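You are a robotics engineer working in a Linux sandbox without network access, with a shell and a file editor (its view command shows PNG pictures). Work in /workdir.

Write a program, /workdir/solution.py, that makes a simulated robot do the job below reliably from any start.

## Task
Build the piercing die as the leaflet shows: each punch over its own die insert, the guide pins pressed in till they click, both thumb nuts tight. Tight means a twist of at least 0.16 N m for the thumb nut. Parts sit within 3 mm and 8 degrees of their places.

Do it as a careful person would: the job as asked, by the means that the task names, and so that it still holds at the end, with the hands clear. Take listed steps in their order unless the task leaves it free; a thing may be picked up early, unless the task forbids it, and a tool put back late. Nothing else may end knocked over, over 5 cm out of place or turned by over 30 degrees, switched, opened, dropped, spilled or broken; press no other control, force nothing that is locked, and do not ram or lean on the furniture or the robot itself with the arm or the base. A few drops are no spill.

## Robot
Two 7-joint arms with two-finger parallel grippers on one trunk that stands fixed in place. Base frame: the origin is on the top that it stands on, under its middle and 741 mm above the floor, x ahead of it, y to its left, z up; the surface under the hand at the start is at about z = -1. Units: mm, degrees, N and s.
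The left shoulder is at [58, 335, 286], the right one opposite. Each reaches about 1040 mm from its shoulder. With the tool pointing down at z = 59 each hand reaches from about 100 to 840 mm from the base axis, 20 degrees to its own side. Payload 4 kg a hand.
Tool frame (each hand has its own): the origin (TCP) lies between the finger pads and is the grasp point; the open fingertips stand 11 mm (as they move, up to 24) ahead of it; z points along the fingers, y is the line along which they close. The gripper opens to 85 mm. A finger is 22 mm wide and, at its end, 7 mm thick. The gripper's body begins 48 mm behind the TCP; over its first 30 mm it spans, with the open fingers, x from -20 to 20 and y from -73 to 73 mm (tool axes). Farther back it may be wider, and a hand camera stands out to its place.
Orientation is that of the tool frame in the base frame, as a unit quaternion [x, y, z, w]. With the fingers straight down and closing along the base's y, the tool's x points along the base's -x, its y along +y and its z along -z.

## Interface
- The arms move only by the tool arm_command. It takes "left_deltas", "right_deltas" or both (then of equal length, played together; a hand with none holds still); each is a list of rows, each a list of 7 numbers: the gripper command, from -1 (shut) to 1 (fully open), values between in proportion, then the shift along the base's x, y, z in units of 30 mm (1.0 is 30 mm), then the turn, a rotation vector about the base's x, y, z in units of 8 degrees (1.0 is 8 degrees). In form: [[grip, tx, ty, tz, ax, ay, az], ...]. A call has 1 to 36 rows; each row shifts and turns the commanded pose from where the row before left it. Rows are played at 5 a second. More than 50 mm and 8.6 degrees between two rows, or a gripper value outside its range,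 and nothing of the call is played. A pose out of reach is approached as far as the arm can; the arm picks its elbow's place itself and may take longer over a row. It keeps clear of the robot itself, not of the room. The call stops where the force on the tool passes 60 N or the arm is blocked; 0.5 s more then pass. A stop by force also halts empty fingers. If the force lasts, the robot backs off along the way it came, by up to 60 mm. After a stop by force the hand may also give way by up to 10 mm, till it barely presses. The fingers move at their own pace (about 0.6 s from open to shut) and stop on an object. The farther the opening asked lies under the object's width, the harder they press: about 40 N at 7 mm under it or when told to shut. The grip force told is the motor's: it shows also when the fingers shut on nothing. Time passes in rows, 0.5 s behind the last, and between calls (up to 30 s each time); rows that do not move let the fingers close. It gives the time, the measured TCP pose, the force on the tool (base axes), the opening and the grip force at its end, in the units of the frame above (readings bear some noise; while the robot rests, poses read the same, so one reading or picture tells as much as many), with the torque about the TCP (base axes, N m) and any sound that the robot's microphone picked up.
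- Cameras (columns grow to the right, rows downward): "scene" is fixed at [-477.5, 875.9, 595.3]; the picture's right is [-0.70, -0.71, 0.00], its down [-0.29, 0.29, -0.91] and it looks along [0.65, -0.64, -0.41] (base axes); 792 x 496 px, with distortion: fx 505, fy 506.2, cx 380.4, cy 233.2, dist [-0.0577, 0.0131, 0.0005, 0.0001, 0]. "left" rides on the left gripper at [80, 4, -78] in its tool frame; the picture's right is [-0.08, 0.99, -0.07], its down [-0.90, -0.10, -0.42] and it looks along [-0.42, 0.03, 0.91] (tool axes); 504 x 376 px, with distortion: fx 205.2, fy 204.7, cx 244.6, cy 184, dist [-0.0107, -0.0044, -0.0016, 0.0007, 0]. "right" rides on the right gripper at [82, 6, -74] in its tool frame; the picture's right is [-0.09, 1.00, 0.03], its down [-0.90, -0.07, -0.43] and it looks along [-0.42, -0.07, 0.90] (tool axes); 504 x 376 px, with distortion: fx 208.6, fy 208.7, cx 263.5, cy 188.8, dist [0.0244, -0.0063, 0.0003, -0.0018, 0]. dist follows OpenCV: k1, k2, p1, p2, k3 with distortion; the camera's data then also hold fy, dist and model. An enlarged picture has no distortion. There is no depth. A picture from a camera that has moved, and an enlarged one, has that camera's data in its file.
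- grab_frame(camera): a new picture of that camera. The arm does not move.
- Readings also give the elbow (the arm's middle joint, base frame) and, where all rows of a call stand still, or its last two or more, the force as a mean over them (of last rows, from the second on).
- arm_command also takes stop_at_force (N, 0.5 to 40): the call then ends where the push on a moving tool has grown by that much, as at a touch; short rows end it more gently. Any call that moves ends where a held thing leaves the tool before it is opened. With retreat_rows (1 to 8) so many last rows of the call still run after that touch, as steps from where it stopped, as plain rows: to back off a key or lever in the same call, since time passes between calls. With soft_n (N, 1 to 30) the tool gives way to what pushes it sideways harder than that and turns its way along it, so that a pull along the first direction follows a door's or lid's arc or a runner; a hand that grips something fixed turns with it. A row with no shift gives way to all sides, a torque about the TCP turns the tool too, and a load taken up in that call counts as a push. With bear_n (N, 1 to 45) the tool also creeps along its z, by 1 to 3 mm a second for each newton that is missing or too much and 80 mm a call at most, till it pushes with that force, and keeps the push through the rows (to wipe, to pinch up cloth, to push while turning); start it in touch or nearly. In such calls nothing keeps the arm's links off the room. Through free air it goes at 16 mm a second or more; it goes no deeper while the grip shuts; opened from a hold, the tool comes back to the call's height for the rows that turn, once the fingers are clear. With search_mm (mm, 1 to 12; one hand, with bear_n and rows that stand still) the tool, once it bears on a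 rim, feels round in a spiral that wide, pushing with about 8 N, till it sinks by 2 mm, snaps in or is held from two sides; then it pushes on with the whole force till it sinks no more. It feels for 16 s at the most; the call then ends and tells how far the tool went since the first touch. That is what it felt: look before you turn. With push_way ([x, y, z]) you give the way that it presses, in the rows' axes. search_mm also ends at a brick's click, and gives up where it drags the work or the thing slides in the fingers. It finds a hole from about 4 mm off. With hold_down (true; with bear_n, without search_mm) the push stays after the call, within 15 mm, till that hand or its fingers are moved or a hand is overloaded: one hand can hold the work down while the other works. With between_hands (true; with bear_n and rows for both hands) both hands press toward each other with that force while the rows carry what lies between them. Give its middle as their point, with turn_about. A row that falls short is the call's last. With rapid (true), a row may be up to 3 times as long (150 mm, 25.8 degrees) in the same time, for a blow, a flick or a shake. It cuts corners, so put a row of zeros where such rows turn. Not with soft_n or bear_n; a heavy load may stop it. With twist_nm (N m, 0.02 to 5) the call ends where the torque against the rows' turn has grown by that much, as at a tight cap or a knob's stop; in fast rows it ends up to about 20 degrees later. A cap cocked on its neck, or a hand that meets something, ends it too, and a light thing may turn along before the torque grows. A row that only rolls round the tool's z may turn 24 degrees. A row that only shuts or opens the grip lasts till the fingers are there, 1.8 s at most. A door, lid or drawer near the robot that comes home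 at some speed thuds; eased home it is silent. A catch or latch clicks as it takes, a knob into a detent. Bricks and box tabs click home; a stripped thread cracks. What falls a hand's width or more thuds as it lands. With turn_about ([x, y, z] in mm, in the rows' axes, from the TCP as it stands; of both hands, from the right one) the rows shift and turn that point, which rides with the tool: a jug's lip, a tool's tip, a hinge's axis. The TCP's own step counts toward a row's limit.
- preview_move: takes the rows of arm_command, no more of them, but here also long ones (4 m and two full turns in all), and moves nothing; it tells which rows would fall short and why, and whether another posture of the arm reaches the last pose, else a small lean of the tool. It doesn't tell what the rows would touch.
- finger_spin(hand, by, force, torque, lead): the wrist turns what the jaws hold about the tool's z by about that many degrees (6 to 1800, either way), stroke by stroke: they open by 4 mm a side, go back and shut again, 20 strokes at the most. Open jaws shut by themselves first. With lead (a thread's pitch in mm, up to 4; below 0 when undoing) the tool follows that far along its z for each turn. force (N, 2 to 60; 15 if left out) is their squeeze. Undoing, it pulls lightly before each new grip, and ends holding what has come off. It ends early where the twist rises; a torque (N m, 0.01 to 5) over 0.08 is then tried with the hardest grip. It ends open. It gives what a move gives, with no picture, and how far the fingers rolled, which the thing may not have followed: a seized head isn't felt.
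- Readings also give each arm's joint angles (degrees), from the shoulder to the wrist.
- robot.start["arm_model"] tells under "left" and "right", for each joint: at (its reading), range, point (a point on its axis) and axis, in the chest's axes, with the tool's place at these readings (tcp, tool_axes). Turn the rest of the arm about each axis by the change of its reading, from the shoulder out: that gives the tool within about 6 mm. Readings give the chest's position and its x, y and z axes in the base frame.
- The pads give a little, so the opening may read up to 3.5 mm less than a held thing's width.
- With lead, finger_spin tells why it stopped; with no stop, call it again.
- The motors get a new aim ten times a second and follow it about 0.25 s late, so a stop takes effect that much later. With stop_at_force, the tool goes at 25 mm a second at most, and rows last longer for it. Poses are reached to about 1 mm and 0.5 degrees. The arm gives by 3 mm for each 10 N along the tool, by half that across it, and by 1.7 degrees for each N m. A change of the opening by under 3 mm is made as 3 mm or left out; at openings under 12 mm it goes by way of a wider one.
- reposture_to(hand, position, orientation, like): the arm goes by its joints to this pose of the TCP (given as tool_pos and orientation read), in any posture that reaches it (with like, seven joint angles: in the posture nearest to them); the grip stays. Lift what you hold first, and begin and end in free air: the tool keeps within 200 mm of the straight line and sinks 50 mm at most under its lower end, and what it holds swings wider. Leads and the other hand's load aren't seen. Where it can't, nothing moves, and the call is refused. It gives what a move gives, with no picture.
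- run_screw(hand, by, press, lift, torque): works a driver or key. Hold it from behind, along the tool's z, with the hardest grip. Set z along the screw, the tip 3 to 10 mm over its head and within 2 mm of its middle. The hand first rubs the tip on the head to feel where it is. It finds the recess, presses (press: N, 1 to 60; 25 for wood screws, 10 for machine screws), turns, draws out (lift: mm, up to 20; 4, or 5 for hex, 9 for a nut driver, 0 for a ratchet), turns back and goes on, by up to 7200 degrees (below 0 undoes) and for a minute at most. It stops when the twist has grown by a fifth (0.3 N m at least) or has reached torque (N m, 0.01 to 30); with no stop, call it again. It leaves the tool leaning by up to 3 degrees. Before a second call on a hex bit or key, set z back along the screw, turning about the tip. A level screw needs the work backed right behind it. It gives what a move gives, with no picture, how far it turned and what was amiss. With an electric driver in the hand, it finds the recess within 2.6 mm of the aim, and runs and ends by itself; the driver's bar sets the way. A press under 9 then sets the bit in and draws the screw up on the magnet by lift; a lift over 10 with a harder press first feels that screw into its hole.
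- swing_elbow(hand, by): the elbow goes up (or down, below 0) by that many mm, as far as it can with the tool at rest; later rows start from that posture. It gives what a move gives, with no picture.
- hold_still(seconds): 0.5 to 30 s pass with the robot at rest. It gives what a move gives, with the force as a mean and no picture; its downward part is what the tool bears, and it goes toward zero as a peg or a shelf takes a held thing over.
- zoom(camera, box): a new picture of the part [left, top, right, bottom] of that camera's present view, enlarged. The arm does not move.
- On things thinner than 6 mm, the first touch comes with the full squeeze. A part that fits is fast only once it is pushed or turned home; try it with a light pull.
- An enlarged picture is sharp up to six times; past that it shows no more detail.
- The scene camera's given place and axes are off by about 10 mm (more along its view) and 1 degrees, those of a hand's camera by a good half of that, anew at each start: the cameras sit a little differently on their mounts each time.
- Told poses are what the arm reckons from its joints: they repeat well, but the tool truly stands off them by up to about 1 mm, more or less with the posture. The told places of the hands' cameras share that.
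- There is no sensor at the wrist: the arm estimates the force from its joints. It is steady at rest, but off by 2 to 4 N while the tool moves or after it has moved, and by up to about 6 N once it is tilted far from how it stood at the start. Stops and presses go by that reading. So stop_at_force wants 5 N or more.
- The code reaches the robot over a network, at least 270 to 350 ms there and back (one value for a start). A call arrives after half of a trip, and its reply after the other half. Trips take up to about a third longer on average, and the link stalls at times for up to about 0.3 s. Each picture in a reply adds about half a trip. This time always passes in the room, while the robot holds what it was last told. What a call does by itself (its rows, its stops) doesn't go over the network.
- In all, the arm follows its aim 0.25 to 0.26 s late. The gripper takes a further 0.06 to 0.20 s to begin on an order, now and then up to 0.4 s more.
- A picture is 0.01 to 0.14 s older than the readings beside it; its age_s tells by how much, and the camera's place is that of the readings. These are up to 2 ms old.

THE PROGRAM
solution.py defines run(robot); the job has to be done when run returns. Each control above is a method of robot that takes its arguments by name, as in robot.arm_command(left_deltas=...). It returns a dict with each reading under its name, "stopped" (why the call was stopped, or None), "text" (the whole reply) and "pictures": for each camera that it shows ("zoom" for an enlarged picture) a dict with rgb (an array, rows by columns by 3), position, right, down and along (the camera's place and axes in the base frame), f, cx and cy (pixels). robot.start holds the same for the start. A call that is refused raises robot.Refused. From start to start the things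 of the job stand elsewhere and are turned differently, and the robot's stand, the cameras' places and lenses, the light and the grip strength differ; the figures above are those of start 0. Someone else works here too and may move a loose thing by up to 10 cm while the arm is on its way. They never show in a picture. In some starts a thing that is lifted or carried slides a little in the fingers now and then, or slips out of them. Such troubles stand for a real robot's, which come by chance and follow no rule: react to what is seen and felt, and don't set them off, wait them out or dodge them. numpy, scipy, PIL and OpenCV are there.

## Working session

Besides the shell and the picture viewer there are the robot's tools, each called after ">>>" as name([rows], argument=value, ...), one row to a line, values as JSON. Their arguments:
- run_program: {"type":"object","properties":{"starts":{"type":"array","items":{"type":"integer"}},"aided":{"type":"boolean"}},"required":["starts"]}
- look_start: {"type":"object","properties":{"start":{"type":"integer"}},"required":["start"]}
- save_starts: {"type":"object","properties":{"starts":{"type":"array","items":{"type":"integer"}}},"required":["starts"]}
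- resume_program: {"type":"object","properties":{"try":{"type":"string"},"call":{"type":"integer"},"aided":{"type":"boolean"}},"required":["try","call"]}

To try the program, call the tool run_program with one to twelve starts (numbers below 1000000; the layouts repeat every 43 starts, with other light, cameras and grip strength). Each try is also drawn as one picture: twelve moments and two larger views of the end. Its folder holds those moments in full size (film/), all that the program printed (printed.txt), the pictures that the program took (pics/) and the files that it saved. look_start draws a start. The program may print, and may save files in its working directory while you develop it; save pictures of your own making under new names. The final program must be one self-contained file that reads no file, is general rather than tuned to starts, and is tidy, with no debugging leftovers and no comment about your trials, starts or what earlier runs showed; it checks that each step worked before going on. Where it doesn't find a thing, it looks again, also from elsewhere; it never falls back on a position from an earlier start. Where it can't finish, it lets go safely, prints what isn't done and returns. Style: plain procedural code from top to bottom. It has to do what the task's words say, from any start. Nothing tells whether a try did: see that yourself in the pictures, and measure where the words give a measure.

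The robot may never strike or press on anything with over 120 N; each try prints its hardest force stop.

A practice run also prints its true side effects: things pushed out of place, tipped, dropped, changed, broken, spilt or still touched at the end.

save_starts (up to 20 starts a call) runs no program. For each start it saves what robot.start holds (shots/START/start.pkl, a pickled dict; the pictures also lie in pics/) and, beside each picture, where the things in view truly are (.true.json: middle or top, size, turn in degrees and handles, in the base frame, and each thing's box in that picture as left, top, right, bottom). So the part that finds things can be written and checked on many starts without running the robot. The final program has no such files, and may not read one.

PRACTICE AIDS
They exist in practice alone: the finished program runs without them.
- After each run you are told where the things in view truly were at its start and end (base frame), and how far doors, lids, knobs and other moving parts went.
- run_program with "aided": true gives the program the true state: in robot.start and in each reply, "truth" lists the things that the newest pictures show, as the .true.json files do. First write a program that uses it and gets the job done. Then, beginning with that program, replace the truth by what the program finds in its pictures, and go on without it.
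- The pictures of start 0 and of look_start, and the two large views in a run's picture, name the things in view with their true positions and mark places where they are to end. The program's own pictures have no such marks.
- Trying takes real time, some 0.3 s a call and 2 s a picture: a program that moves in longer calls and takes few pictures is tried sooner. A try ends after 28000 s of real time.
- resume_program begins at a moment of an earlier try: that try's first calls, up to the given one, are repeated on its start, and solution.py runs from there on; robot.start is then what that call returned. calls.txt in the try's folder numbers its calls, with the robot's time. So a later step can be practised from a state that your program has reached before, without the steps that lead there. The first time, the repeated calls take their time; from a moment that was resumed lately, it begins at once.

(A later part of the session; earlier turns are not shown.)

```bash
cd /workdir; wc -l src/*.py; cat src/a_head.py src/b_geom.py src/b_shapes.py src/c_robot.py
```

```text
   45 src/a_head.py
   65 src/b_geom.py
  198 src/b_shapes.py
   97 src/c_robot.py
  190 src/d_vision.py
   53 src/e_calib.py
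   59 src/f_world.py
  211 src/g_detect.py
  254 src/h_plan.py
  193 src/i_move.py
  415 src/j_task.py
 1780 total
"""Builds the piercing die of the leaflet with a two-armed robot. Units: mm, degrees, N."""
from collections import Counter
from functools import lru_cache, reduce
from itertools import product

import cv2
import numpy as np
from scipy.spatial.transform import Rotation

HANDS = ('left', 'right')
SIDE = {'left': 1, 'right': -1}
SHOULDER = {'left': np.array([60.0, 330.0, 286.0]), 'right': np.array([60.0, -330.0, 286.0])}
JOINT_SENSE = {'left': np.array([-1, 1, 1, 1, 1, 1, 1]), 'right': np.array([1, 1, -1, 1, -1, 1, -1])}
UPPER_ARM, FOREARM, HAND_LENGTH = 420.8, 314.4, 309.6
JOINT_LOW = np.array([-82, -45, -90, 14, -140, 16, -163])
JOINT_HIGH = np.array([135, 100, 90, 142, 140, 113, 163])
ARM_ERROR = np.array([0.3, 0.3, 0.3, 0.06, 0.06, 0.06])
ARM_GIVE = 0.15
CAMERA_ERROR = np.array([6, 6, 6, 0.6, 0.6, 0.6, 0.4])
PAD_STRIP = np.array([(11.05, 1.5, -38.4), (11.05, 6.6, -38.4), (10.8, 6.6, -4.0), (10.8, 1.5, -4.0)])
MAP_CORNER, MAP_CELL, MAP_CELLS = np.array([-200, -1050, 20]), np.array([5, 5, 35]), np.array([220, 420, 7])
HUES = {'white': (0.02, -0.03), 'red': (0.85, -0.1), 'brass': (0.2, -0.6), 'blue': (-0.24, 0.28),
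        'orange': (0.48, -0.48), 'table': (-0.14, -0.14)}
COLOURS = ('black', 'white', 'red', 'brass', 'blue', 'orange')
MAY_LOOK = {'orange': ('orange', 'brass')}
SCAN_BOXES = [[20 + 152 * i, 10 + 115 * j, 180 + 152 * i, 130 + 115 * j] for i in range(3) for j in range(2)]
SCAN_BOXES.append([150, 225, 354, 376])
HOVER = 42
STUD_TOP = 89
PRESS_FORCES = ((10, 16, 22, 28), (16, 26, 32, 38), (20, 32, 40, 45), (20, 32, 40, 45))
NUT_LEAD, NUT_TORQUE, NUT_RUN = 1.25, 0.25, 1300

# The leaflet's steps: the part, where its middle belongs in the shoe's frame, and the height of what it first enters.
STEPS = [('small insert', (-39, 0, -1), 0), ('square insert', (0, 0, -1), 0), ('large insert', (40, 0, -1), 0),
         ('guide pin', (-39, -42, 3), 0), ('guide pin', (39, -42, 3), 0),
         ('spacer', (-78, 0, 8), STUD_TOP), ('spacer', (78, 0, 8), STUD_TOP),
         ('stripper plate', (0, 0, 20), STUD_TOP),
         ('spring', (-78, 0, 36.5), STUD_TOP), ('spring', (78, 0, 36.5), STUD_TOP),
         ('holder plate', (0, 0, 54), STUD_TOP),
         ('small punch', (-39, 0, 44.5), 59), ('square punch', (0, 0, 44.5), 59), ('large punch', (40, 0, 44.5), 59),
         ('collar', (-78, 0, 65.2), STUD_TOP), ('collar', (78, 0, 65.2), STUD_TOP),
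         ('backing plate', (0, 0, 75.3), STUD_TOP),
         ('thumb nut', (-78, 0, 86.3), STUD_TOP), ('thumb nut', (78, 0, 86.3), STUD_TOP)]
UP = np.array([0.0, 0.0, 1.0])
STATE = {}


# ---------------------------------------------------------------- geometry

def unit(v):
    return v / (np.linalg.norm(v, axis=-1, keepdims=True) + 1e-12)


def shift(x=0.0, y=0.0, z=0.0):
    """A pure translation as a 4 x 4 pose; arrays give a stack of poses."""
    offset = np.stack(np.broadcast_arrays(x, y, z), -1)
    pose = np.tile(np.eye(4), offset.shape[:-1] + (1, 1))
    pose[..., :3, 3] = offset
    return pose


def turn(x=0.0, y=0.0, z=0.0):
    """A rotation vector in degrees as a 4 x 4 pose; arrays give a stack of poses."""
    vector = np.stack(np.broadcast_arrays(x, y, z), -1).astype(float)
    pose = np.tile(np.eye(4), (vector.size // 3, 1, 1))
    pose[:, :3, :3] = Rotation.from_rotvec(vector.reshape(-1, 3), degrees=True).as_matrix()
    return pose.reshape(vector.shape[:-1] + (4, 4))


def apply(pose, points):
    return np.asarray(points) @ np.swapaxes(pose[..., :3, :3], -1, -2) + (
        pose[:3, 3] if pose.ndim == 2 else pose[..., None, :3, 3])


def local(pose, points):
    return (np.asarray(points) - pose[:3, 3]) @ pose[:3, :3]


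def nudged(pose, step):
    """The pose shifted by step[:3] and turned about its own origin by step[3:], in base axes."""
    moved = turn(*step[3:6]) @ pose
    moved[:3, 3] = pose[:3, 3] + step[:3]
    return moved


def step_between(start, end):
    rotation = Rotation.from_matrix(end[:3, :3] @ start[:3, :3].T)
    return np.r_[end[:3, 3] - start[:3, 3], rotation.as_rotvec(degrees=True)]


def angle_between(a, b):
    return np.degrees(np.arccos(np.clip((unit(a) * unit(b)).sum(-1), -1, 1)))


def joints_for(hand, tool):
    """Elbow-up joint angles, in the right-handed sense of tool_for, that give the tool pose(s)."""
    wrist = tool[..., :3, 3] - HAND_LENGTH * tool[..., :3, 2] - SHOULDER[hand]
    reach = np.linalg.norm(wrist, axis=-1)
    elbow = np.arccos(np.clip((reach ** 2 - UPPER_ARM ** 2 - FOREARM ** 2) / (2 * UPPER_ARM * FOREARM), -1, 1))
    lean = np.arccos(wrist[..., 2] / reach) - np.arctan2(FOREARM * np.sin(elbow), UPPER_ARM + FOREARM * np.cos(elbow))
    swing = np.arctan2(wrist[..., 1], wrist[..., 0])
    m = turn(y=-np.degrees(lean + elbow)) @ turn(z=-np.degrees(swing)) @ tool @ turn(z=180)
    return np.degrees(np.stack([swing, lean, 0 * lean, elbow, np.arctan2(m[..., 1, 2], m[..., 0, 2]),
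                                np.arccos(np.clip(m[..., 2, 2], -1, 1)), np.arctan2(m[..., 2, 1], -m[..., 2, 0])], -1))


def tool_for(hand, joints):
    q = np.asarray(joints, float).T
    return (shift(*SHOULDER[hand]) @ turn(z=q[0]) @ turn(y=q[1]) @ turn(z=q[2]) @ shift(z=UPPER_ARM) @ turn(y=q[3])
            @ turn(z=q[4]) @ shift(z=FOREARM) @ turn(y=q[5]) @ turn(z=q[6] + 180) @ shift(z=HAND_LENGTH))


# ---------------------------------------------------------------- shapes

def rod(radius, z0, z1, x=0.0, y=0.0, bevels=(0, 0)):
    return bar(radius, 0.0, z0, z1, x, y, bevels)


def bar(half_x, half_y, z0, z1, x=0.0, y=0.0, bevels=(0, 0)):
    """An upright prism; bevels are the chamfers of its lower and upper rim, negative for those of a hole."""
    return (x, y, z0, z1, half_x, half_y, bevels)


def shape(colour, solids, holes=(), fold=0, flips=True):
    """The first solid is the one to grip. fold is the symmetry about z (0: round); flips: both ends are alike."""
    extent = max(np.hypot(np.hypot(abs(x) + a, abs(y) + b), max(-z0, z1)) for x, y, z0, z1, a, b, _ in solids)
    return dict(colour=colour, solids=list(solids), holes=list(holes), fold=fold, flips=flips, extent=extent,
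                foot=min(solid[2] for solid in solids), top=max(solid[3] for solid in solids))


def ring(colour, radius, bore, height, bevels, countersink=0.0):
    return shape(colour, [rod(radius, -height / 2, height / 2, bevels=bevels)],
                 [rod(bore, -height / 2, height / 2, bevels=(-countersink, -countersink))], flips=bevels[0] == bevels[1])


def pierced_plate(colour, height):
    ends = (-height / 2, height / 2)
    holes = [rod(7.4, *ends, x) for x in (-78, 40, 78)] + [rod(4.4, *ends, -39), bar(5.4, 5.4, *ends)]
    return shape(colour, [bar(95, 19, *ends)], holes, fold=1)


SHAPES = {
    'shoe': shape('grey', [bar(110, 60, -22, 0)] + [rod(7, 0, 76, x) for x in (-78, 78)]
                  + [rod(3.8, 79, 88, x) for x in (-78, 78)],
                  [rod(11.4, -12, 0, -39), bar(12.5, 12.5, -12, 0), rod(15.4, -12, 0, 40),
                   rod(4.4, -12, 0, -39, -42), rod(4.4, -12, 0, 39, -42)], fold=1),
    'parts board': shape('wood', [bar(165, 120, -12, 0), bar(75, 18, 0, 30, -69.5, -70), bar(50, 18, 0, 12, 85.5, -70)],
                         [rod(4.7, 0, 30, -124.5, -70), bar(5.8, 5.8, 0, 30, -69.5, -70), rod(7.7, 0, 30, -14.5, -70),
                          rod(4.9, 0, 12, 60.5, -70), rod(4.9, 0, 12, 110.5, -70)], fold=1),
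    'plate board': shape('wood', [bar(165, 120, -12, 0)] + [bar(105, 4, 0, 8, 20, y) for y in (-60, 60)], fold=1),
    'leaflet': shape('white', [bar(148.5, 210, -2, 0, 148.5)], fold=1),
    'leaflet foot': shape('white', [bar(98, 210, 0, 6, 96)], fold=1),
    'arm base': shape('white', [bar(53, 50, -12, 0), rod(48, 0, 360), bar(15, 32, 0, 130, -45)], fold=1),
    'post': shape('black', [rod(56, -12, 60), bar(100, 24, 80, 108, -10), bar(60, 45, 60, 108, -45),
                            bar(60, 18, 108, 900, -42)], fold=1),
    'small insert': ring('white', 11, 4.1, 22, (1.5, 0)),
    'square insert': shape('white', [bar(12, 12, -11, 11, bevels=(1.5, 0))], [bar(5.1, 5.1, -11, 11)], 4, False),
    'large insert': ring('white', 15, 7.1, 22, (1.5, 0)),
    'guide pin': shape('brass', [rod(7, -3, 13, bevels=(0, 1.01)), rod(4, -13, -3, bevels=(1.5, 0))], flips=False),
    'spacer': ring('white', 12, 7.4, 16, (0.6, 0.6), 0.6),
    'stripper plate': pierced_plate('blue', 8),
    'spring': ring('red', 13.5, 7.5, 25, (0.6, 0.6), 0.6),
    'holder plate': pierced_plate('white', 10),
    'small punch': shape('black', [rod(8, 14.5, 26.5, bevels=(0, 1)), rod(4, -26.5, 14.5, bevels=(1.5, 0))], flips=False),
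    'square punch': shape('black', [bar(9, 9, 14.5, 26.5, bevels=(0, 1)), bar(5, 5, -26.5, 14.5, bevels=(1.5, 0))], fold=4, flips=False),
    'large punch': shape('black', [rod(11, 14.5, 26.5, bevels=(0, 1)), rod(7, -26.5, 14.5, bevels=(1.5, 0))], flips=False),
    'collar': ring('brass', 11.5, 7.4, 12.3, (0.6, 0.6), 0.6),
    'backing plate': shape('orange', [bar(95, 19, -4, 4)], [rod(7.5, -4, 4, x) for x in (-78, 78)], fold=2),
    'thumb nut': shape('black', [rod(14.6, -3, 7), rod(9, -7, -3)], [rod(3.9, -7, 7)], flips=False),
}


def crossing(prism, origin, ways):
    """Distances at which rays enter and leave a prism; a miss enters after it leaves."""
    x, y, z0, z1, a, b, _ = prism
    ways = np.where(np.abs(ways) < 1e-9, 1e-9, ways)
    origin = origin - (x, y, (z0 + z1) / 2)
    middle, half = -origin / ways, np.array([a, b, (z1 - z0) / 2]) / np.abs(ways)
    if b:
        return (middle - half).max(-1), (middle + half).min(-1)
    flat = np.hypot(ways[..., 0], ways[..., 1])
    nearest = -(origin[..., 0] * ways[..., 0] + origin[..., 1] * ways[..., 1]) / flat ** 2
    room = a * a - ((origin[..., 0] * ways[..., 1] - origin[..., 1] * ways[..., 0]) / flat) ** 2
    chord = np.sign(room) * np.sqrt(np.abs(room)) / flat
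    return (np.maximum(nearest - chord, (middle - half)[..., 2]), np.minimum(nearest + chord, (middle + half)[..., 2]))


def first_hit(body, origin, ways):
    """Distance along each ray (base frame) to the body, infinite for a miss."""
    form = SHAPES[body['kind']]
    origin, ways = local(body['pose'], origin), ways @ body['pose'][:3, :3]
    holes = [crossing(hole, origin, ways) for hole in form['holes']]
    best = np.inf
    for solid in form['solids']:
        enter, leave = crossing(solid, origin, ways)
        for hole_enter, hole_leave in holes:
            enter = np.where((hole_enter <= enter + 1e-3) & (hole_leave > enter), hole_leave, enter)
        best = np.where((leave > enter + 0.05) & (enter > 0), np.minimum(best, enter), best)
    return best


def distance_to(body, points):
    """Distance of each point (base frame) from a body, its holes counted as solid."""
    px, py, pz = np.moveaxis(local(body['pose'], points), -1, 0)
    best = np.inf
    for x, y, z0, z1, a, b, _ in SHAPES[body['kind']]['solids']:
        dx, dy = np.abs(px - x), np.abs(py - y)
        side = np.hypot(np.maximum(dx - a, 0), np.maximum(dy - b, 0)) if b else np.maximum(np.hypot(dx, dy) - a, 0)
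        best = np.minimum(best, np.hypot(side, pz - np.clip(pz, z0, z1)))
    return best


def is_inside(body, points):
    """Which of the points (base frame) lie in the material of a body."""
    form, inside = SHAPES[body['kind']], False
    for prism in form['solids'] + form['holes']:
        enter, leave = crossing(prism, local(body['pose'], points), UP)
        inside = np.where((enter < 0) & (leave > 0), prism in form['solids'], inside)
    return inside


@lru_cache(None)
def fixed_edges(kind, spacing, distant):
    """Points and directions along the rims and corners of a shape, and the axis points of its rods.

    Small chamfers do not show from a distance.
    """
    points, ways, axes = [], [], [np.zeros((0, 4))]
    for prism in SHAPES[kind]['solids'] + SHAPES[kind]['holes']:
        x, y, z0, z1, a, b, bevels = prism
        lower, upper = (0 if distant and bevel <= 1 else bevel for bevel in bevels)
        rims = {(lower, z0), (0, z0 + abs(lower)), (0, z1 - abs(upper)), (upper, z1)}
        levels = z0 + lower + (z1 - upper - z0 - lower) * fractions(z1 - z0, spacing)
        if b:
            corners = np.array([(a, b, 0), (-a, b, 0), (-a, -b, 0), (a, -b, 0)]) + (x, y, 0)
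            for corner, side in zip(corners, np.roll(corners, -1, 0) - corners):
                level = [corner + t * side + inset * np.cross(UP, unit(side)) + z * UP
                         for t in fractions(np.linalg.norm(side), spacing) for inset, z in rims]
                points += level + [corner + z * UP for z in levels]
                ways += [unit(side)] * len(level) + [UP] * len(levels)
            continue
        angles = 2 * np.pi * fractions(2 * np.pi * a, min(spacing, a))
        for inset, z in rims:
            points += [(x + (a - inset) * np.cos(t), y + (a - inset) * np.sin(t), z) for t in angles]
            ways += [(-np.sin(t), np.cos(t), 0) for t in angles]
        if prism in SHAPES[kind]['solids']:
            axes.append([(x, y, z, a) for z in levels])
    return np.array(points), np.array(ways), np.vstack(axes)


def fractions(length, spacing):
    count = max(1, round(length / spacing))
    return (np.arange(count) + 0.5) / count


def outline(body, eye, spacing, others=()):
    """Points and directions (base frame) of those edges of a body that can be seen from the eye."""
    points, ways, axes = fixed_edges(body['kind'], spacing, np.linalg.norm(local(body['pose'], eye)) > 250)
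    toward = local(body['pose'], eye)[:2] - axes[:, :2]
    angle = np.arctan2(toward[:, 1], toward[:, 0]) + np.array([[-1], [1]]) * np.arccos(
        np.minimum(1, axes[:, 3] / (np.linalg.norm(toward, axis=1) + 1e-9)))
    flanks = (axes[:, :3] + axes[:, 3:] * np.stack([np.cos(angle), np.sin(angle), 0 * angle], -1)).reshape(-1, 3)
    points = apply(body['pose'], np.vstack([points, flanks]))
    ways = np.vstack([ways, np.tile(UP, (len(flanks), 1))]) @ body['pose'][:3, :3].T
    distance = np.linalg.norm(points - eye, axis=1)
    rays = (points - eye) / distance[:, None]
    seen = first_hit(body, eye, rays) > distance - 0.1
    for other in others:
        seen &= first_hit(other, eye, rays) > distance - 3
    return points[seen], ways[seen]


@lru_cache(None)
def prism_points(prism):
    x, y, z0, z1, a, b, _ = prism
    if b:
        return box_points((x - a, y - b, z0), (x + a, y + b, z1), max(7, b / 3, (z1 - z0) / 20))
    return np.array([(x + a * np.cos(t), y + a * np.sin(t), z) for t in np.radians(np.arange(0, 360, 15))
                     for z in np.linspace(z0, z1, 3 + int((z1 - z0) / 20))])


@lru_cache(None)
def skin(kind):
    """Points all over the outside of a shape."""
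    return np.vstack([prism_points(solid) for solid in SHAPES[kind]['solids']])


def box_points(low, high, spacing):
    """A lattice on the faces of a box."""
    ticks = [np.linspace(a, b, int(abs(b - a) / spacing) + 2) for a, b in zip(low, high)]
    points = np.stack(np.meshgrid(*ticks), -1).reshape(-1, 3)
    return points[(np.isclose(points, low) | np.isclose(points, high)).any(1)]


def fingertip(width):
    """How far the fingertips stand ahead of the TCP at an opening."""
    return np.sqrt(57.15 ** 2 - (width / 2 - 5.8) ** 2) - 32.6


def finger_boxes(width):
    """Opposite corners, in the tool frame, of the boxes that make up both fingers."""
    y, z = width / 2, fingertip(width)
    boxes = np.array([[(-11.2, y, z - 40), (11.2, y + 7, z)],
                      [(-7.5, y + 7, z - 42), (7.5, y + 14.5, z - 8)],
                      [(-13.5, y, z - 60), (13.5, y + 26, z - 38)],
                      [(-19.5, y, -50), (19.5, y + 15, z - 39)],
                      [(-19.5, 0, -90), (19.5, 63 + width / 8.5, -48)]])
    return np.vstack([boxes, boxes * (1, -1, 1)])


# ---------------------------------------------------------------- moving the arms

def call(control, **arguments):
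    """Uses one of the robot's controls, keeps its readings and counts the clicks heard."""
    reply = getattr(STATE['robot'], control)(**arguments)
    STATE['readings'].update(reply)
    STATE['clicks'] += 'snap' in str(reply.get('heard'))
    return reply


def tool_pose(hand):
    pose = shift(*STATE['readings'][hand + '_tool_pos'])
    pose[:3, :3] = Rotation.from_quat(STATE['readings'][hand + '_orientation']).as_matrix()
    return pose


def opening(hand):
    return STATE['readings'][hand + '_gripper_width']


def play(hand, steps, **options):
    """Plays steps of six numbers (mm and degrees, base axes), keeps track of the commanded pose and gives the reply."""
    grip = float(np.clip(STATE['grip'][hand] / 42.5 - 1, -1, 1))
    rows = [[grip] + (np.asarray(step) / (30, 30, 30, 8, 8, 8)).tolist() for step in steps]
    for first in range(0, len(rows), 36):
        reply = call('arm_command', **{hand + '_deltas': rows[first:first + 36]}, **options)
        if reply['stopped'] or 'out of reach' in reply['text']:
            STATE['aim'][hand] = tool_pose(hand)
            return reply
    STATE['aim'][hand] = reduce(nudged, steps, STATE['aim'][hand])
    return reply


def follow(hand, poses, stride=40.0, rest=0, **options):
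    """Takes the tool through the poses in straight lines, then rests for some rows."""
    steps = []
    for start, end in zip([STATE['aim'][hand], *poses], poses):
        step = step_between(start, end)
        count = int(max(np.linalg.norm(step[:3]) / stride, np.linalg.norm(step[3:]) / 8.4)) + 1
        steps += [step / count] * count
    return play(hand, steps + [np.zeros(6)] * rest, **options)


def feel(hand, goal, force, stride=2.0, tries=5):
    """Goes straight toward the goal until the tool is stopped twice at the same place."""
    for attempt in range(tries):
        start, before = STATE['aim'][hand], tool_pose(hand)[:3, 3]
        step = step_between(start, goal)
        if "row's line" not in (follow(hand, [goal], stride, stop_at_force=force)['stopped'] or ''):
            break
        share = (tool_pose(hand) - start)[:3, 3] @ step[:3] / (step[:3] @ step[:3] + 1e-9)
        STATE['aim'][hand] = nudged(start, np.clip(share, 0, 1) * step)
        if attempt and np.linalg.norm(tool_pose(hand)[:3, 3] - before) < 1:
            break


def bear(hand, forces, **options):
    """Pushes straight down with one force after the other, or until something clicks, and eases off again."""
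    clicks = STATE['clicks']
    for force in forces:
        reply = play(hand, [np.zeros(6)] * 6, bear_n=force, push_way=[0, 0, -1], **options)
        if reply['stopped'] or STATE['clicks'] > clicks:
            break
    give = ARM_GIVE * (1 + tool_pose(hand)[2, 2] ** 2) * max(0, reply[hand + '_ft_force'][2] - 2)
    play(hand, [np.r_[give * UP, 0, 0, 0]])
    STATE['aim'][hand] = tool_pose(hand)


def rise(hand, height):
    """Draws the tool straight up, slowly at first."""
    follow(hand, shift(z=[min(height, 3), min(height, 10), height]) @ STATE['aim'][hand], stride=15)
    if np.abs(step_between(tool_pose(hand), STATE['aim'][hand])).max() > 1:
        STATE['aim'][hand] = tool_pose(hand)


def set_grip(hand, width):
    STATE['grip'][hand] = width
    return play(hand, [np.zeros(6)] * 2)


def reposture(hand, pose):
    """Goes to the pose by the joints, into the elbow-up posture; tells whether the robot found a way to try."""
    try:
        reply = call('reposture_to', hand=hand, position=pose[:3, 3].tolist(),
                     orientation=Rotation.from_matrix(pose[:3, :3]).as_quat().tolist(),
                     like=(joints_for(hand, pose) * JOINT_SENSE[hand]).tolist())
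    except STATE['robot'].Refused:
        return False
    STATE['aim'][hand] = pose if is_at(hand, pose) and not reply['stopped'] else tool_pose(hand)
    return True


def pointing(position, heading, tilt=0.0):
    """Tool pose with the camera on the side of the heading and the fingers tilted from plumb toward it."""
    return shift(*position) @ turn(z=heading) @ turn(x=180) @ turn(y=tilt)
```

```bash
cd /workdir; cat src/f_world.py src/h_plan.py
```

```text
# ---------------------------------------------------------------- what stands where

def place_of(body):
    return body['pose'][:3, 3]


def moved(pose, body):
    return dict(body, pose=pose @ body['pose'])


def near(bodies, point, distance):
    return [body for body in bodies if distance_to(body, point) < distance]


def die():
    """The shoe, once it is found, and the parts built onto it."""
    shoe = STATE['shoe']
    return [shoe] + [moved(shoe['pose'], part) for part in STATE['built']] if shoe else []


def is_over_shoe(body):
    return np.isfinite(first_hit(STATE['shoe'], place_of(body) + 150 * UP, -UP))


def scene(without=None):
    return [body for body in STATE['robot parts'] + STATE['fixtures'] + die() + STATE['loose'] if body is not without]


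def forget(part):
    STATE['loose'] = [other for other in STATE['loose'] if other is not part]


def doubt(part):
    """Forgets a part, so that it is looked for anew and needs better evidence to be found at the same place."""
    forget(part)
    STATE['doubted'].append(part)
    STATE['leads'].insert(0, place_of(part))


def floor_at(points):
    """Height of the nearest surface under each point that a part can rest on."""
    drop = points[..., 2] - STATE['table']
    for body in STATE['fixtures'] + die():
        drop = np.minimum(drop, first_hit(body, points, -UP))
    return points[..., 2] - drop


def gap_under(body):
    points = apply(body['pose'], skin(body['kind']))
    points = points[points[:, 2] < points[:, 2].min() + 2]
    return (points[:, 2] - floor_at(points + 5 * UP)).min()


def clutter_distance(points):
    """Level distance to the nearest place where furniture or some other thing may stand."""
    cells = np.clip(((points - MAP_CORNER - STATE['table'] * UP) / MAP_CELL).astype(int), 0, MAP_CELLS - 1)
    return STATE['clutter'][cells[..., 0], cells[..., 1], cells[..., 2]]


# ---------------------------------------------------------------- planning grips and ways

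@lru_cache(64)
def hand_hull(width, gap=0):
    """Points all over the hand (tool frame) as it shuts by gap to width, each with the distance that it has to keep.

    The corners of the pads come first.
    """
    boxes = [(box, 0.9, 100) for box in finger_boxes(width)[::5]]
    boxes += zip(finger_boxes(width + gap), (0.9, 1.5, 2.5, 2.5, 3) * 2, (5, 6, 9, 9, 11) * 2)
    link = np.linspace((0, width / 2 + 24.8, fingertip(width) - 51.5), (0, 55 + width / 12, -64 - width / 3.6), 6)[:4]
    boxes += [(((joint + (0, gap / 2, 0)) * (1, side, 1) + [(-13.5, -5, -5), (13.5, 5, 5)]), 2.5, 11)
              for joint in link for side in (1, -1)]
    boxes += [(box, 5, 14) for box in (((66, -24, -116), (102, 24, -73)), ((-57, -25, -122), (66, 25, -78)))]
    boxes += [(box, 10, 28) for box in (((-40, -40, -130), (40, 40, -82)), ((-45, -45, -170), (77, 45, -130)),
                                        ((-42, -42, -360), (42, 42, -170)))]
    return np.vstack([np.insert(box_points(*box, spacing), 3, margin, 1) for box, margin, spacing in boxes])


def boxed(bodies):
    """The bodies, each with the middle and the half sizes of a box around it."""
    skins = [apply(body['pose'], skin(body['kind'])) for body in bodies]
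    return [(body, (points.max(0) + points.min(0)) / 2, np.ptp(points, axis=0) / 2) for body, points in zip(bodies, skins)]


def crowding(tools, hull, obstacles, comfort=0.3):
    """A cost for each tool pose that grows as the hull comes close to anything; infinite if it touches."""
    x, y, z = np.moveaxis(tools[:, :3, :3] @ hull[:, :3].T + tools[:, :3, 3:], 1, 0)
    least, heed = hull[:, 3] / 3, 2 * hull[:, 3] + comfort
    rooms = [((z - STATE['table'] - least) / (heed - least)).min(1)]
    lowest = z - heed
    for body, middle, half in obstacles:
        i, j = np.nonzero(lowest < middle[2] + half[2])
        close = np.maximum(np.abs(x[i, j] - middle[0]) - half[0], np.abs(y[i, j] - middle[1]) - half[1]) < heed[j]
        if close.any():
            i, j = i[close], j[close]
            distances = distance_to(body, np.c_[x[i, j], y[i, j], z[i, j]]) - 3 * (body['kind'] == 'leaflet')
            rooms.append(np.ones(len(tools)))
            np.minimum.at(rooms[-1], i, (distances - least[j]) / (heed - least)[j])
    clutter = np.maximum(0, 1 - clutter_distance(np.stack([axis[:, ::5] for axis in (x, y, z)], -1)) / 20)
    return (np.where(np.array(rooms) > 0, 12 * np.maximum(0, 1 - np.array(rooms)) ** 2, np.inf).sum(0)
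            + 6 * clutter.max(1) + 6 * clutter.mean(1))


def strain(hand, tools):
    """A cost for each tool pose that grows toward the ends of the joints and toward the other arm; infinite out of reach."""
    joints = joints_for(hand, tools) * (SIDE[hand], 1, 1, 1, 1, 1, 1)
    slack = np.minimum(joints - JOINT_LOW, JOINT_HIGH - joints)
    apart = np.min([np.linalg.norm(tools[..., :2, :] @ (0, 0, -back, 1) - SHOULDER[hand][:2] * (1, -1), axis=-1)
                    for back in (0, HAND_LENGTH)], 0)
    return (np.where(slack > 0, 2 * np.exp(-np.abs(slack) / 8), np.inf).sum(-1) + np.abs(joints[..., 6]) / 300
            + np.maximum(0, 240 - apart) / 4)


def reluctance(hand, tools):
    """A small cost for each tool pose that is turned against the present one, a larger one if the like of it has failed."""
    costs = np.minimum(1, 4 * np.linalg.norm((tools - tool_pose(hand))[:, :3, :3], axis=(1, 2)))
    for failed in STATE['failed'][hand]:
        change = (tools - failed) ** 2
        costs += np.exp(-change[:, :2, 3].sum(1) / 40 ** 2) * (2 + 10 * np.exp(-2 * change[:, :3, :3].sum((1, 2))))
    return costs


def roomiest(hand, tools, costs, hull, obstacles):
    """Cost and index of the best of the tool poses to be come at from above; the cost is infinite if none will do."""
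    costs = np.where((tools[:, 2, 2] < -0.45) & (np.abs(tools[:, 2, 1]) < 0.2), costs, np.inf)
    if (usable := np.isfinite(costs)).any():
        costs[usable] += np.where(np.isfinite(crowding(tools[usable], hull[:16], obstacles)), 0, np.inf)
    if (usable := np.isfinite(costs)).any():
        costs[usable] += (1, 0.5) @ strain(hand, shift(z=[[0], [90]]) @ tools[usable])
    best = np.inf, 0
    for batch in np.array_split(np.argsort(costs), 1 + len(costs) // 6):
        total = costs[batch]
        for lift in (0, HOVER):
            batch, total = batch[total < best[0] - 0.2], total[total < best[0] - 0.2]
            if len(batch):
                total = total + crowding(shift(z=lift) @ tools[batch], hull, obstacles)
        if len(batch):
            best = min(best, (total.min(), batch[total.argmin()]))
    return best


@lru_cache(None)
def grips(kind):
    """The ways to hold a part, best first: cost, width, extra opening, and the tool's pose in the part's frame."""
    form = SHAPES[kind]
    _, _, z0, z1, a, b, _ = form['solids'][0]
    leans = (12, 25) if 'plate' in kind else (12, 25, 38, 52, 65, 78, 90) + (105, 120, 135, 150, 165, 180) * (not form['flips'])
    across = [(0.09 * min(abs(lean), abs(abs(lean) - 90)), 2 * (b or a), (0, -3.5, 3.5, -6.5, 6.5),
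               shift(z=max(z1 - 5.7, (z0 + z1) / 2)) @ turn(z=spin) @ turn(x=180) @ turn(y=lean))
              for lean in (0, *leans, *np.negative(leans)) for spin in ((0, 180) if form['fold'] == 1 else (0,))]
    end_to_end = [(4, form['top'] - form['foot'], (0, -5, 5, -8.5, 8.5), turn(x=way)) for way in (90, -90)]
    found = [(cost + 0.3 * (6.5 - sink + abs(aside) + 12 - gap), width, gap, pose @ shift(aside, 0, sink - fingertip(width)))
             for cost, width, asides, pose in across + end_to_end if width < 60
             for aside, sink, gap in product(asides, (2.5, 4.5, 6.5), (12, 5))]
    return sorted(found, key=lambda grip: grip[0])


def alike(kind, poses):
    """All poses in which a part looks the same as in the given ones, along a new first axis."""
    form = SHAPES[kind]
    if not form['fold']:
        poses = poses @ turn(z=np.degrees(np.arctan2(poses[:, 2, 1], poses[:, 2, 0] + 0.01)))
    turns = turn(z=np.arange(0, 360, 360 / (form['fold'] or 24)))
    if form['flips']:
        turns = np.vstack([turns, turns @ turn(x=180)])
    return poses @ turns[:, None]


def access(part, poses, costs):
    """A function that tells, for a grip and a hand, the cost and the pose of the best of these poses of the part."""
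    kind = part['kind']
    obstacles = boxed(near(scene(part), poses[0, :3, 3], 150) + STATE['robot parts'])
    poses = alike(kind, poses)
    costs, poses = np.tile(costs, len(poses)), poses.reshape(-1, 4, 4)

    @lru_cache(None)
    def best_for(number, hand):
        _, width, gap, grip = grips(kind)[number]
        cost, index = roomiest(hand, poses @ grip, costs + reluctance(hand, poses @ grip), hand_hull(width, gap), obstacles)
        return cost, poses[index]
    return best_for


def access_here(part):
    return access(part, part['pose'][None], [0])


def access_to_seat(part, step):
    """A part may be let go somewhat over its place once it is guided, but the higher, the more it costs."""
    kind, place, entry = step
    guided = entry - place[2] - SHAPES[kind]['foot']
    rises = np.zeros(1) if kind == 'thumb nut' else np.arange(0, min(19, guided - 3.5), 3)
    best_for = access(part, STATE['shoe']['pose'] @ shift(*place) @ shift(z=rises), 12 * rises / guided)

    def square_on(number, hand):
        grip = grips(kind)[number][3]
        return best_for(number, hand) if np.allclose([*grip[:2, 3], grip[2, 2]], (0, 0, -1)) else (np.inf, None)
    return square_on if kind == 'thumb nut' else best_for


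def plan_move(kind, source, target):
    """The cheapest way to take a part from a source to a target (as given by access) in one grip, or None."""
    best, lowest = None, 75
    for (number, (cost, width, gap, grip)), hand in product(enumerate(grips(kind)), HANDS):
        if cost + 1.5 < lowest and cost + target(number, hand)[0] < lowest:
            total = cost + target(number, hand)[0] + source(number, hand)[0]
            if total < lowest:
                lowest = total
                best = dict(cost=total, hand=hand, width=width, gap=gap, grip=grip, source=source(number, hand)[1],
                            target=target(number, hand)[1])
    return best


def free_spots(part):
    """Points of the table or a board with much room around them, well within reach, best first."""
    grid = level_grid((220, -560), (520, 561), 20).reshape(-1, 3)
    grid[:, 2] = floor_at(grid + 14 * UP)
    room = np.min([distance_to(body, grid + 14 * UP) for body in scene(part) if SHAPES[body['kind']]['colour'] != 'wood']
                  + [clutter_distance(grid)], 0)
    around = grid[:, None] + box_points((-36, -36, 50), (36, 36, 50), 6)
    merits = np.minimum(room, 90) * (np.ptp(floor_at(around), axis=1) < 1) - np.abs(grid[:, 1]) / 15
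    spots = []
    while len(spots) < 4 and merits.max() > 10:
        spots.append(grid[merits.argmax()])
        merits *= np.linalg.norm(grid - spots[-1], axis=1) > 110
    return spots


def access_to_spot(part, seat, limit):
    """Access to a free spot to which a part can be moved, turned so that it can best go on to its seat; or None."""
    kind, source, best, lowest = part['kind'], access_here(part), None, limit
    for spot in free_spots(part):
        poses, costs = np.array([body['pose'] for body in resting(kind, spot + 0.5 * UP, (0, 90, 180), coarse=True)]), []
        for pose in poses:
            onward = seat and plan_move(kind, access(part, pose[None], [0]), seat)
            may_topple = pose[2, 2] > 0.5 and ('punch' in kind or 'pin' in kind)
            costs.append(40 * may_topple + (onward['cost'] if onward else (30 - 10 * pose[2, 2]) * bool(seat)))
        target = access(part, poses, costs)
        plan = plan_move(kind, source, target)
        if plan and plan['cost'] < lowest:
            best, lowest = target, plan['cost']
        if best and lowest < 35:
            break
    return best


def plan_shove(part):
    """How the shut fingers can best push a part toward more room: the hand, its first pose and its shift."""
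    others = near(scene(part), place_of(part), 200) + STATE['robot parts']
    points, obstacles, hull = apply(part['pose'], skin(part['kind'])), boxed(others), hand_hull(0)
    core, plans = 0.7 * points + 0.3 * place_of(part), []
    for bearing, length, hand in product(range(0, 360, 15), (35, 55), HANDS):
        way = turn(z=bearing)[:3, 0]
        path = np.linspace(0, length * way, 5)[1:]
        swept, end = core + 0.8 * path[:, None], place_of(part) + 0.8 * path[-1]
        if min(distance_to(other, swept).min() for other in others) == 0 or clutter_distance(end) < 30:
            continue
        room = np.mean([min(distance_to(other, end + z * UP) for other in others) for z in (10, 80)])
        behind = place_of(part) + (((points - place_of(part)) @ way).min() - 14) * way
        tools = np.array([pointing((*behind[:2], points[:, 2].min() + 3 + 0.19 * abs(tilt)), bearing + heading, tilt)
                          @ shift(aside, 0, -fingertip(0)) for heading in range(0, 360, 90)
                          for tilt, aside in ((0, 0), (0, 5), (0, -5), (25, 0), (-25, 0), (45, 0), (-45, 0))])
        costs = strain(hand, shift(*path[-1]) @ tools) + reluctance(hand, tools) + 8 * tools[:, 2, 2] - room / 4 + length / 10
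        for offset in path:
            if (usable := np.isfinite(costs)).any():
                costs[usable] += crowding(shift(*offset) @ tools[usable], hull, obstacles) / 2
        cost, index = roomiest(hand, tools, costs, hull, obstacles + boxed([part]))
        plans.append((cost, hand, tools[index], path[-1]))
    plans = sorted((plan for plan in plans if np.isfinite(plan[0])), key=lambda plan: plan[0])
    for plan in plans[:8]:
        there = access(part, shift(*0.8 * plan[3]) @ part['pose'][None], [0])
        if plan_move(part['kind'], there, there):
            return plan[1:]
    return plans[0][1:] if plans else (None, None, None)


def raised(pose, height):
    return shift(z=max(0, STATE['table'] + height - pose[2, 3])) @ pose


def swing(hand, start, end):
    """The poses that the tool passes when all joints turn evenly."""
    return tool_for(hand, np.linspace(joints_for(hand, start), joints_for(hand, end), 30))


def neutral(hand, bearing):
    """An easy pose high over the table, in a direction from the shoulder."""
    return shift(*SHOULDER[hand][:2]) @ turn(z=bearing) @ pointing((350, 0, 330), 0)


def plan_route(hand, goal):
    """The poses between which the arm swings by its joints, from above where it is to above the goal."""
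    start, held = tool_pose(hand), STATE['held']
    hull = hand_hull(round(opening(hand)))
    if held:
        hull = np.vstack([hull, np.insert(apply(held['pose'], skin(held['kind'])), 3, 3, 1)])
    obstacles, best, lowest = boxed(scene()), None, np.inf
    for detour, height in product((0, 1), range(100, 341, 40)):
        route = [raised(start, height), raised(goal, height)]
        if detour:
            route[1:1] = [neutral(hand, joints_for(hand, pose)[0]) for pose in route]
        cost = height / 60 + 4 * detour
        if cost > lowest or np.isinf(strain(hand, np.array(route[int(route[0][2, 3] == start[2, 3]):]))).any():
            continue
        for first, last in zip(route, route[1:]):
            cost += crowding(swing(hand, first, last), hull, obstacles, 30).max()
        for low, high in ((start, route[0]), (goal, route[-1])):
            cost += crowding(np.linspace(low, high, 6), hull, boxed(STATE['robot parts'])).max()
        if cost < lowest:
            best, lowest = route, cost
    return best or [start, neutral(hand, joints_for(hand, start)[0]), neutral(hand, joints_for(hand, goal)[0]), goal]
```

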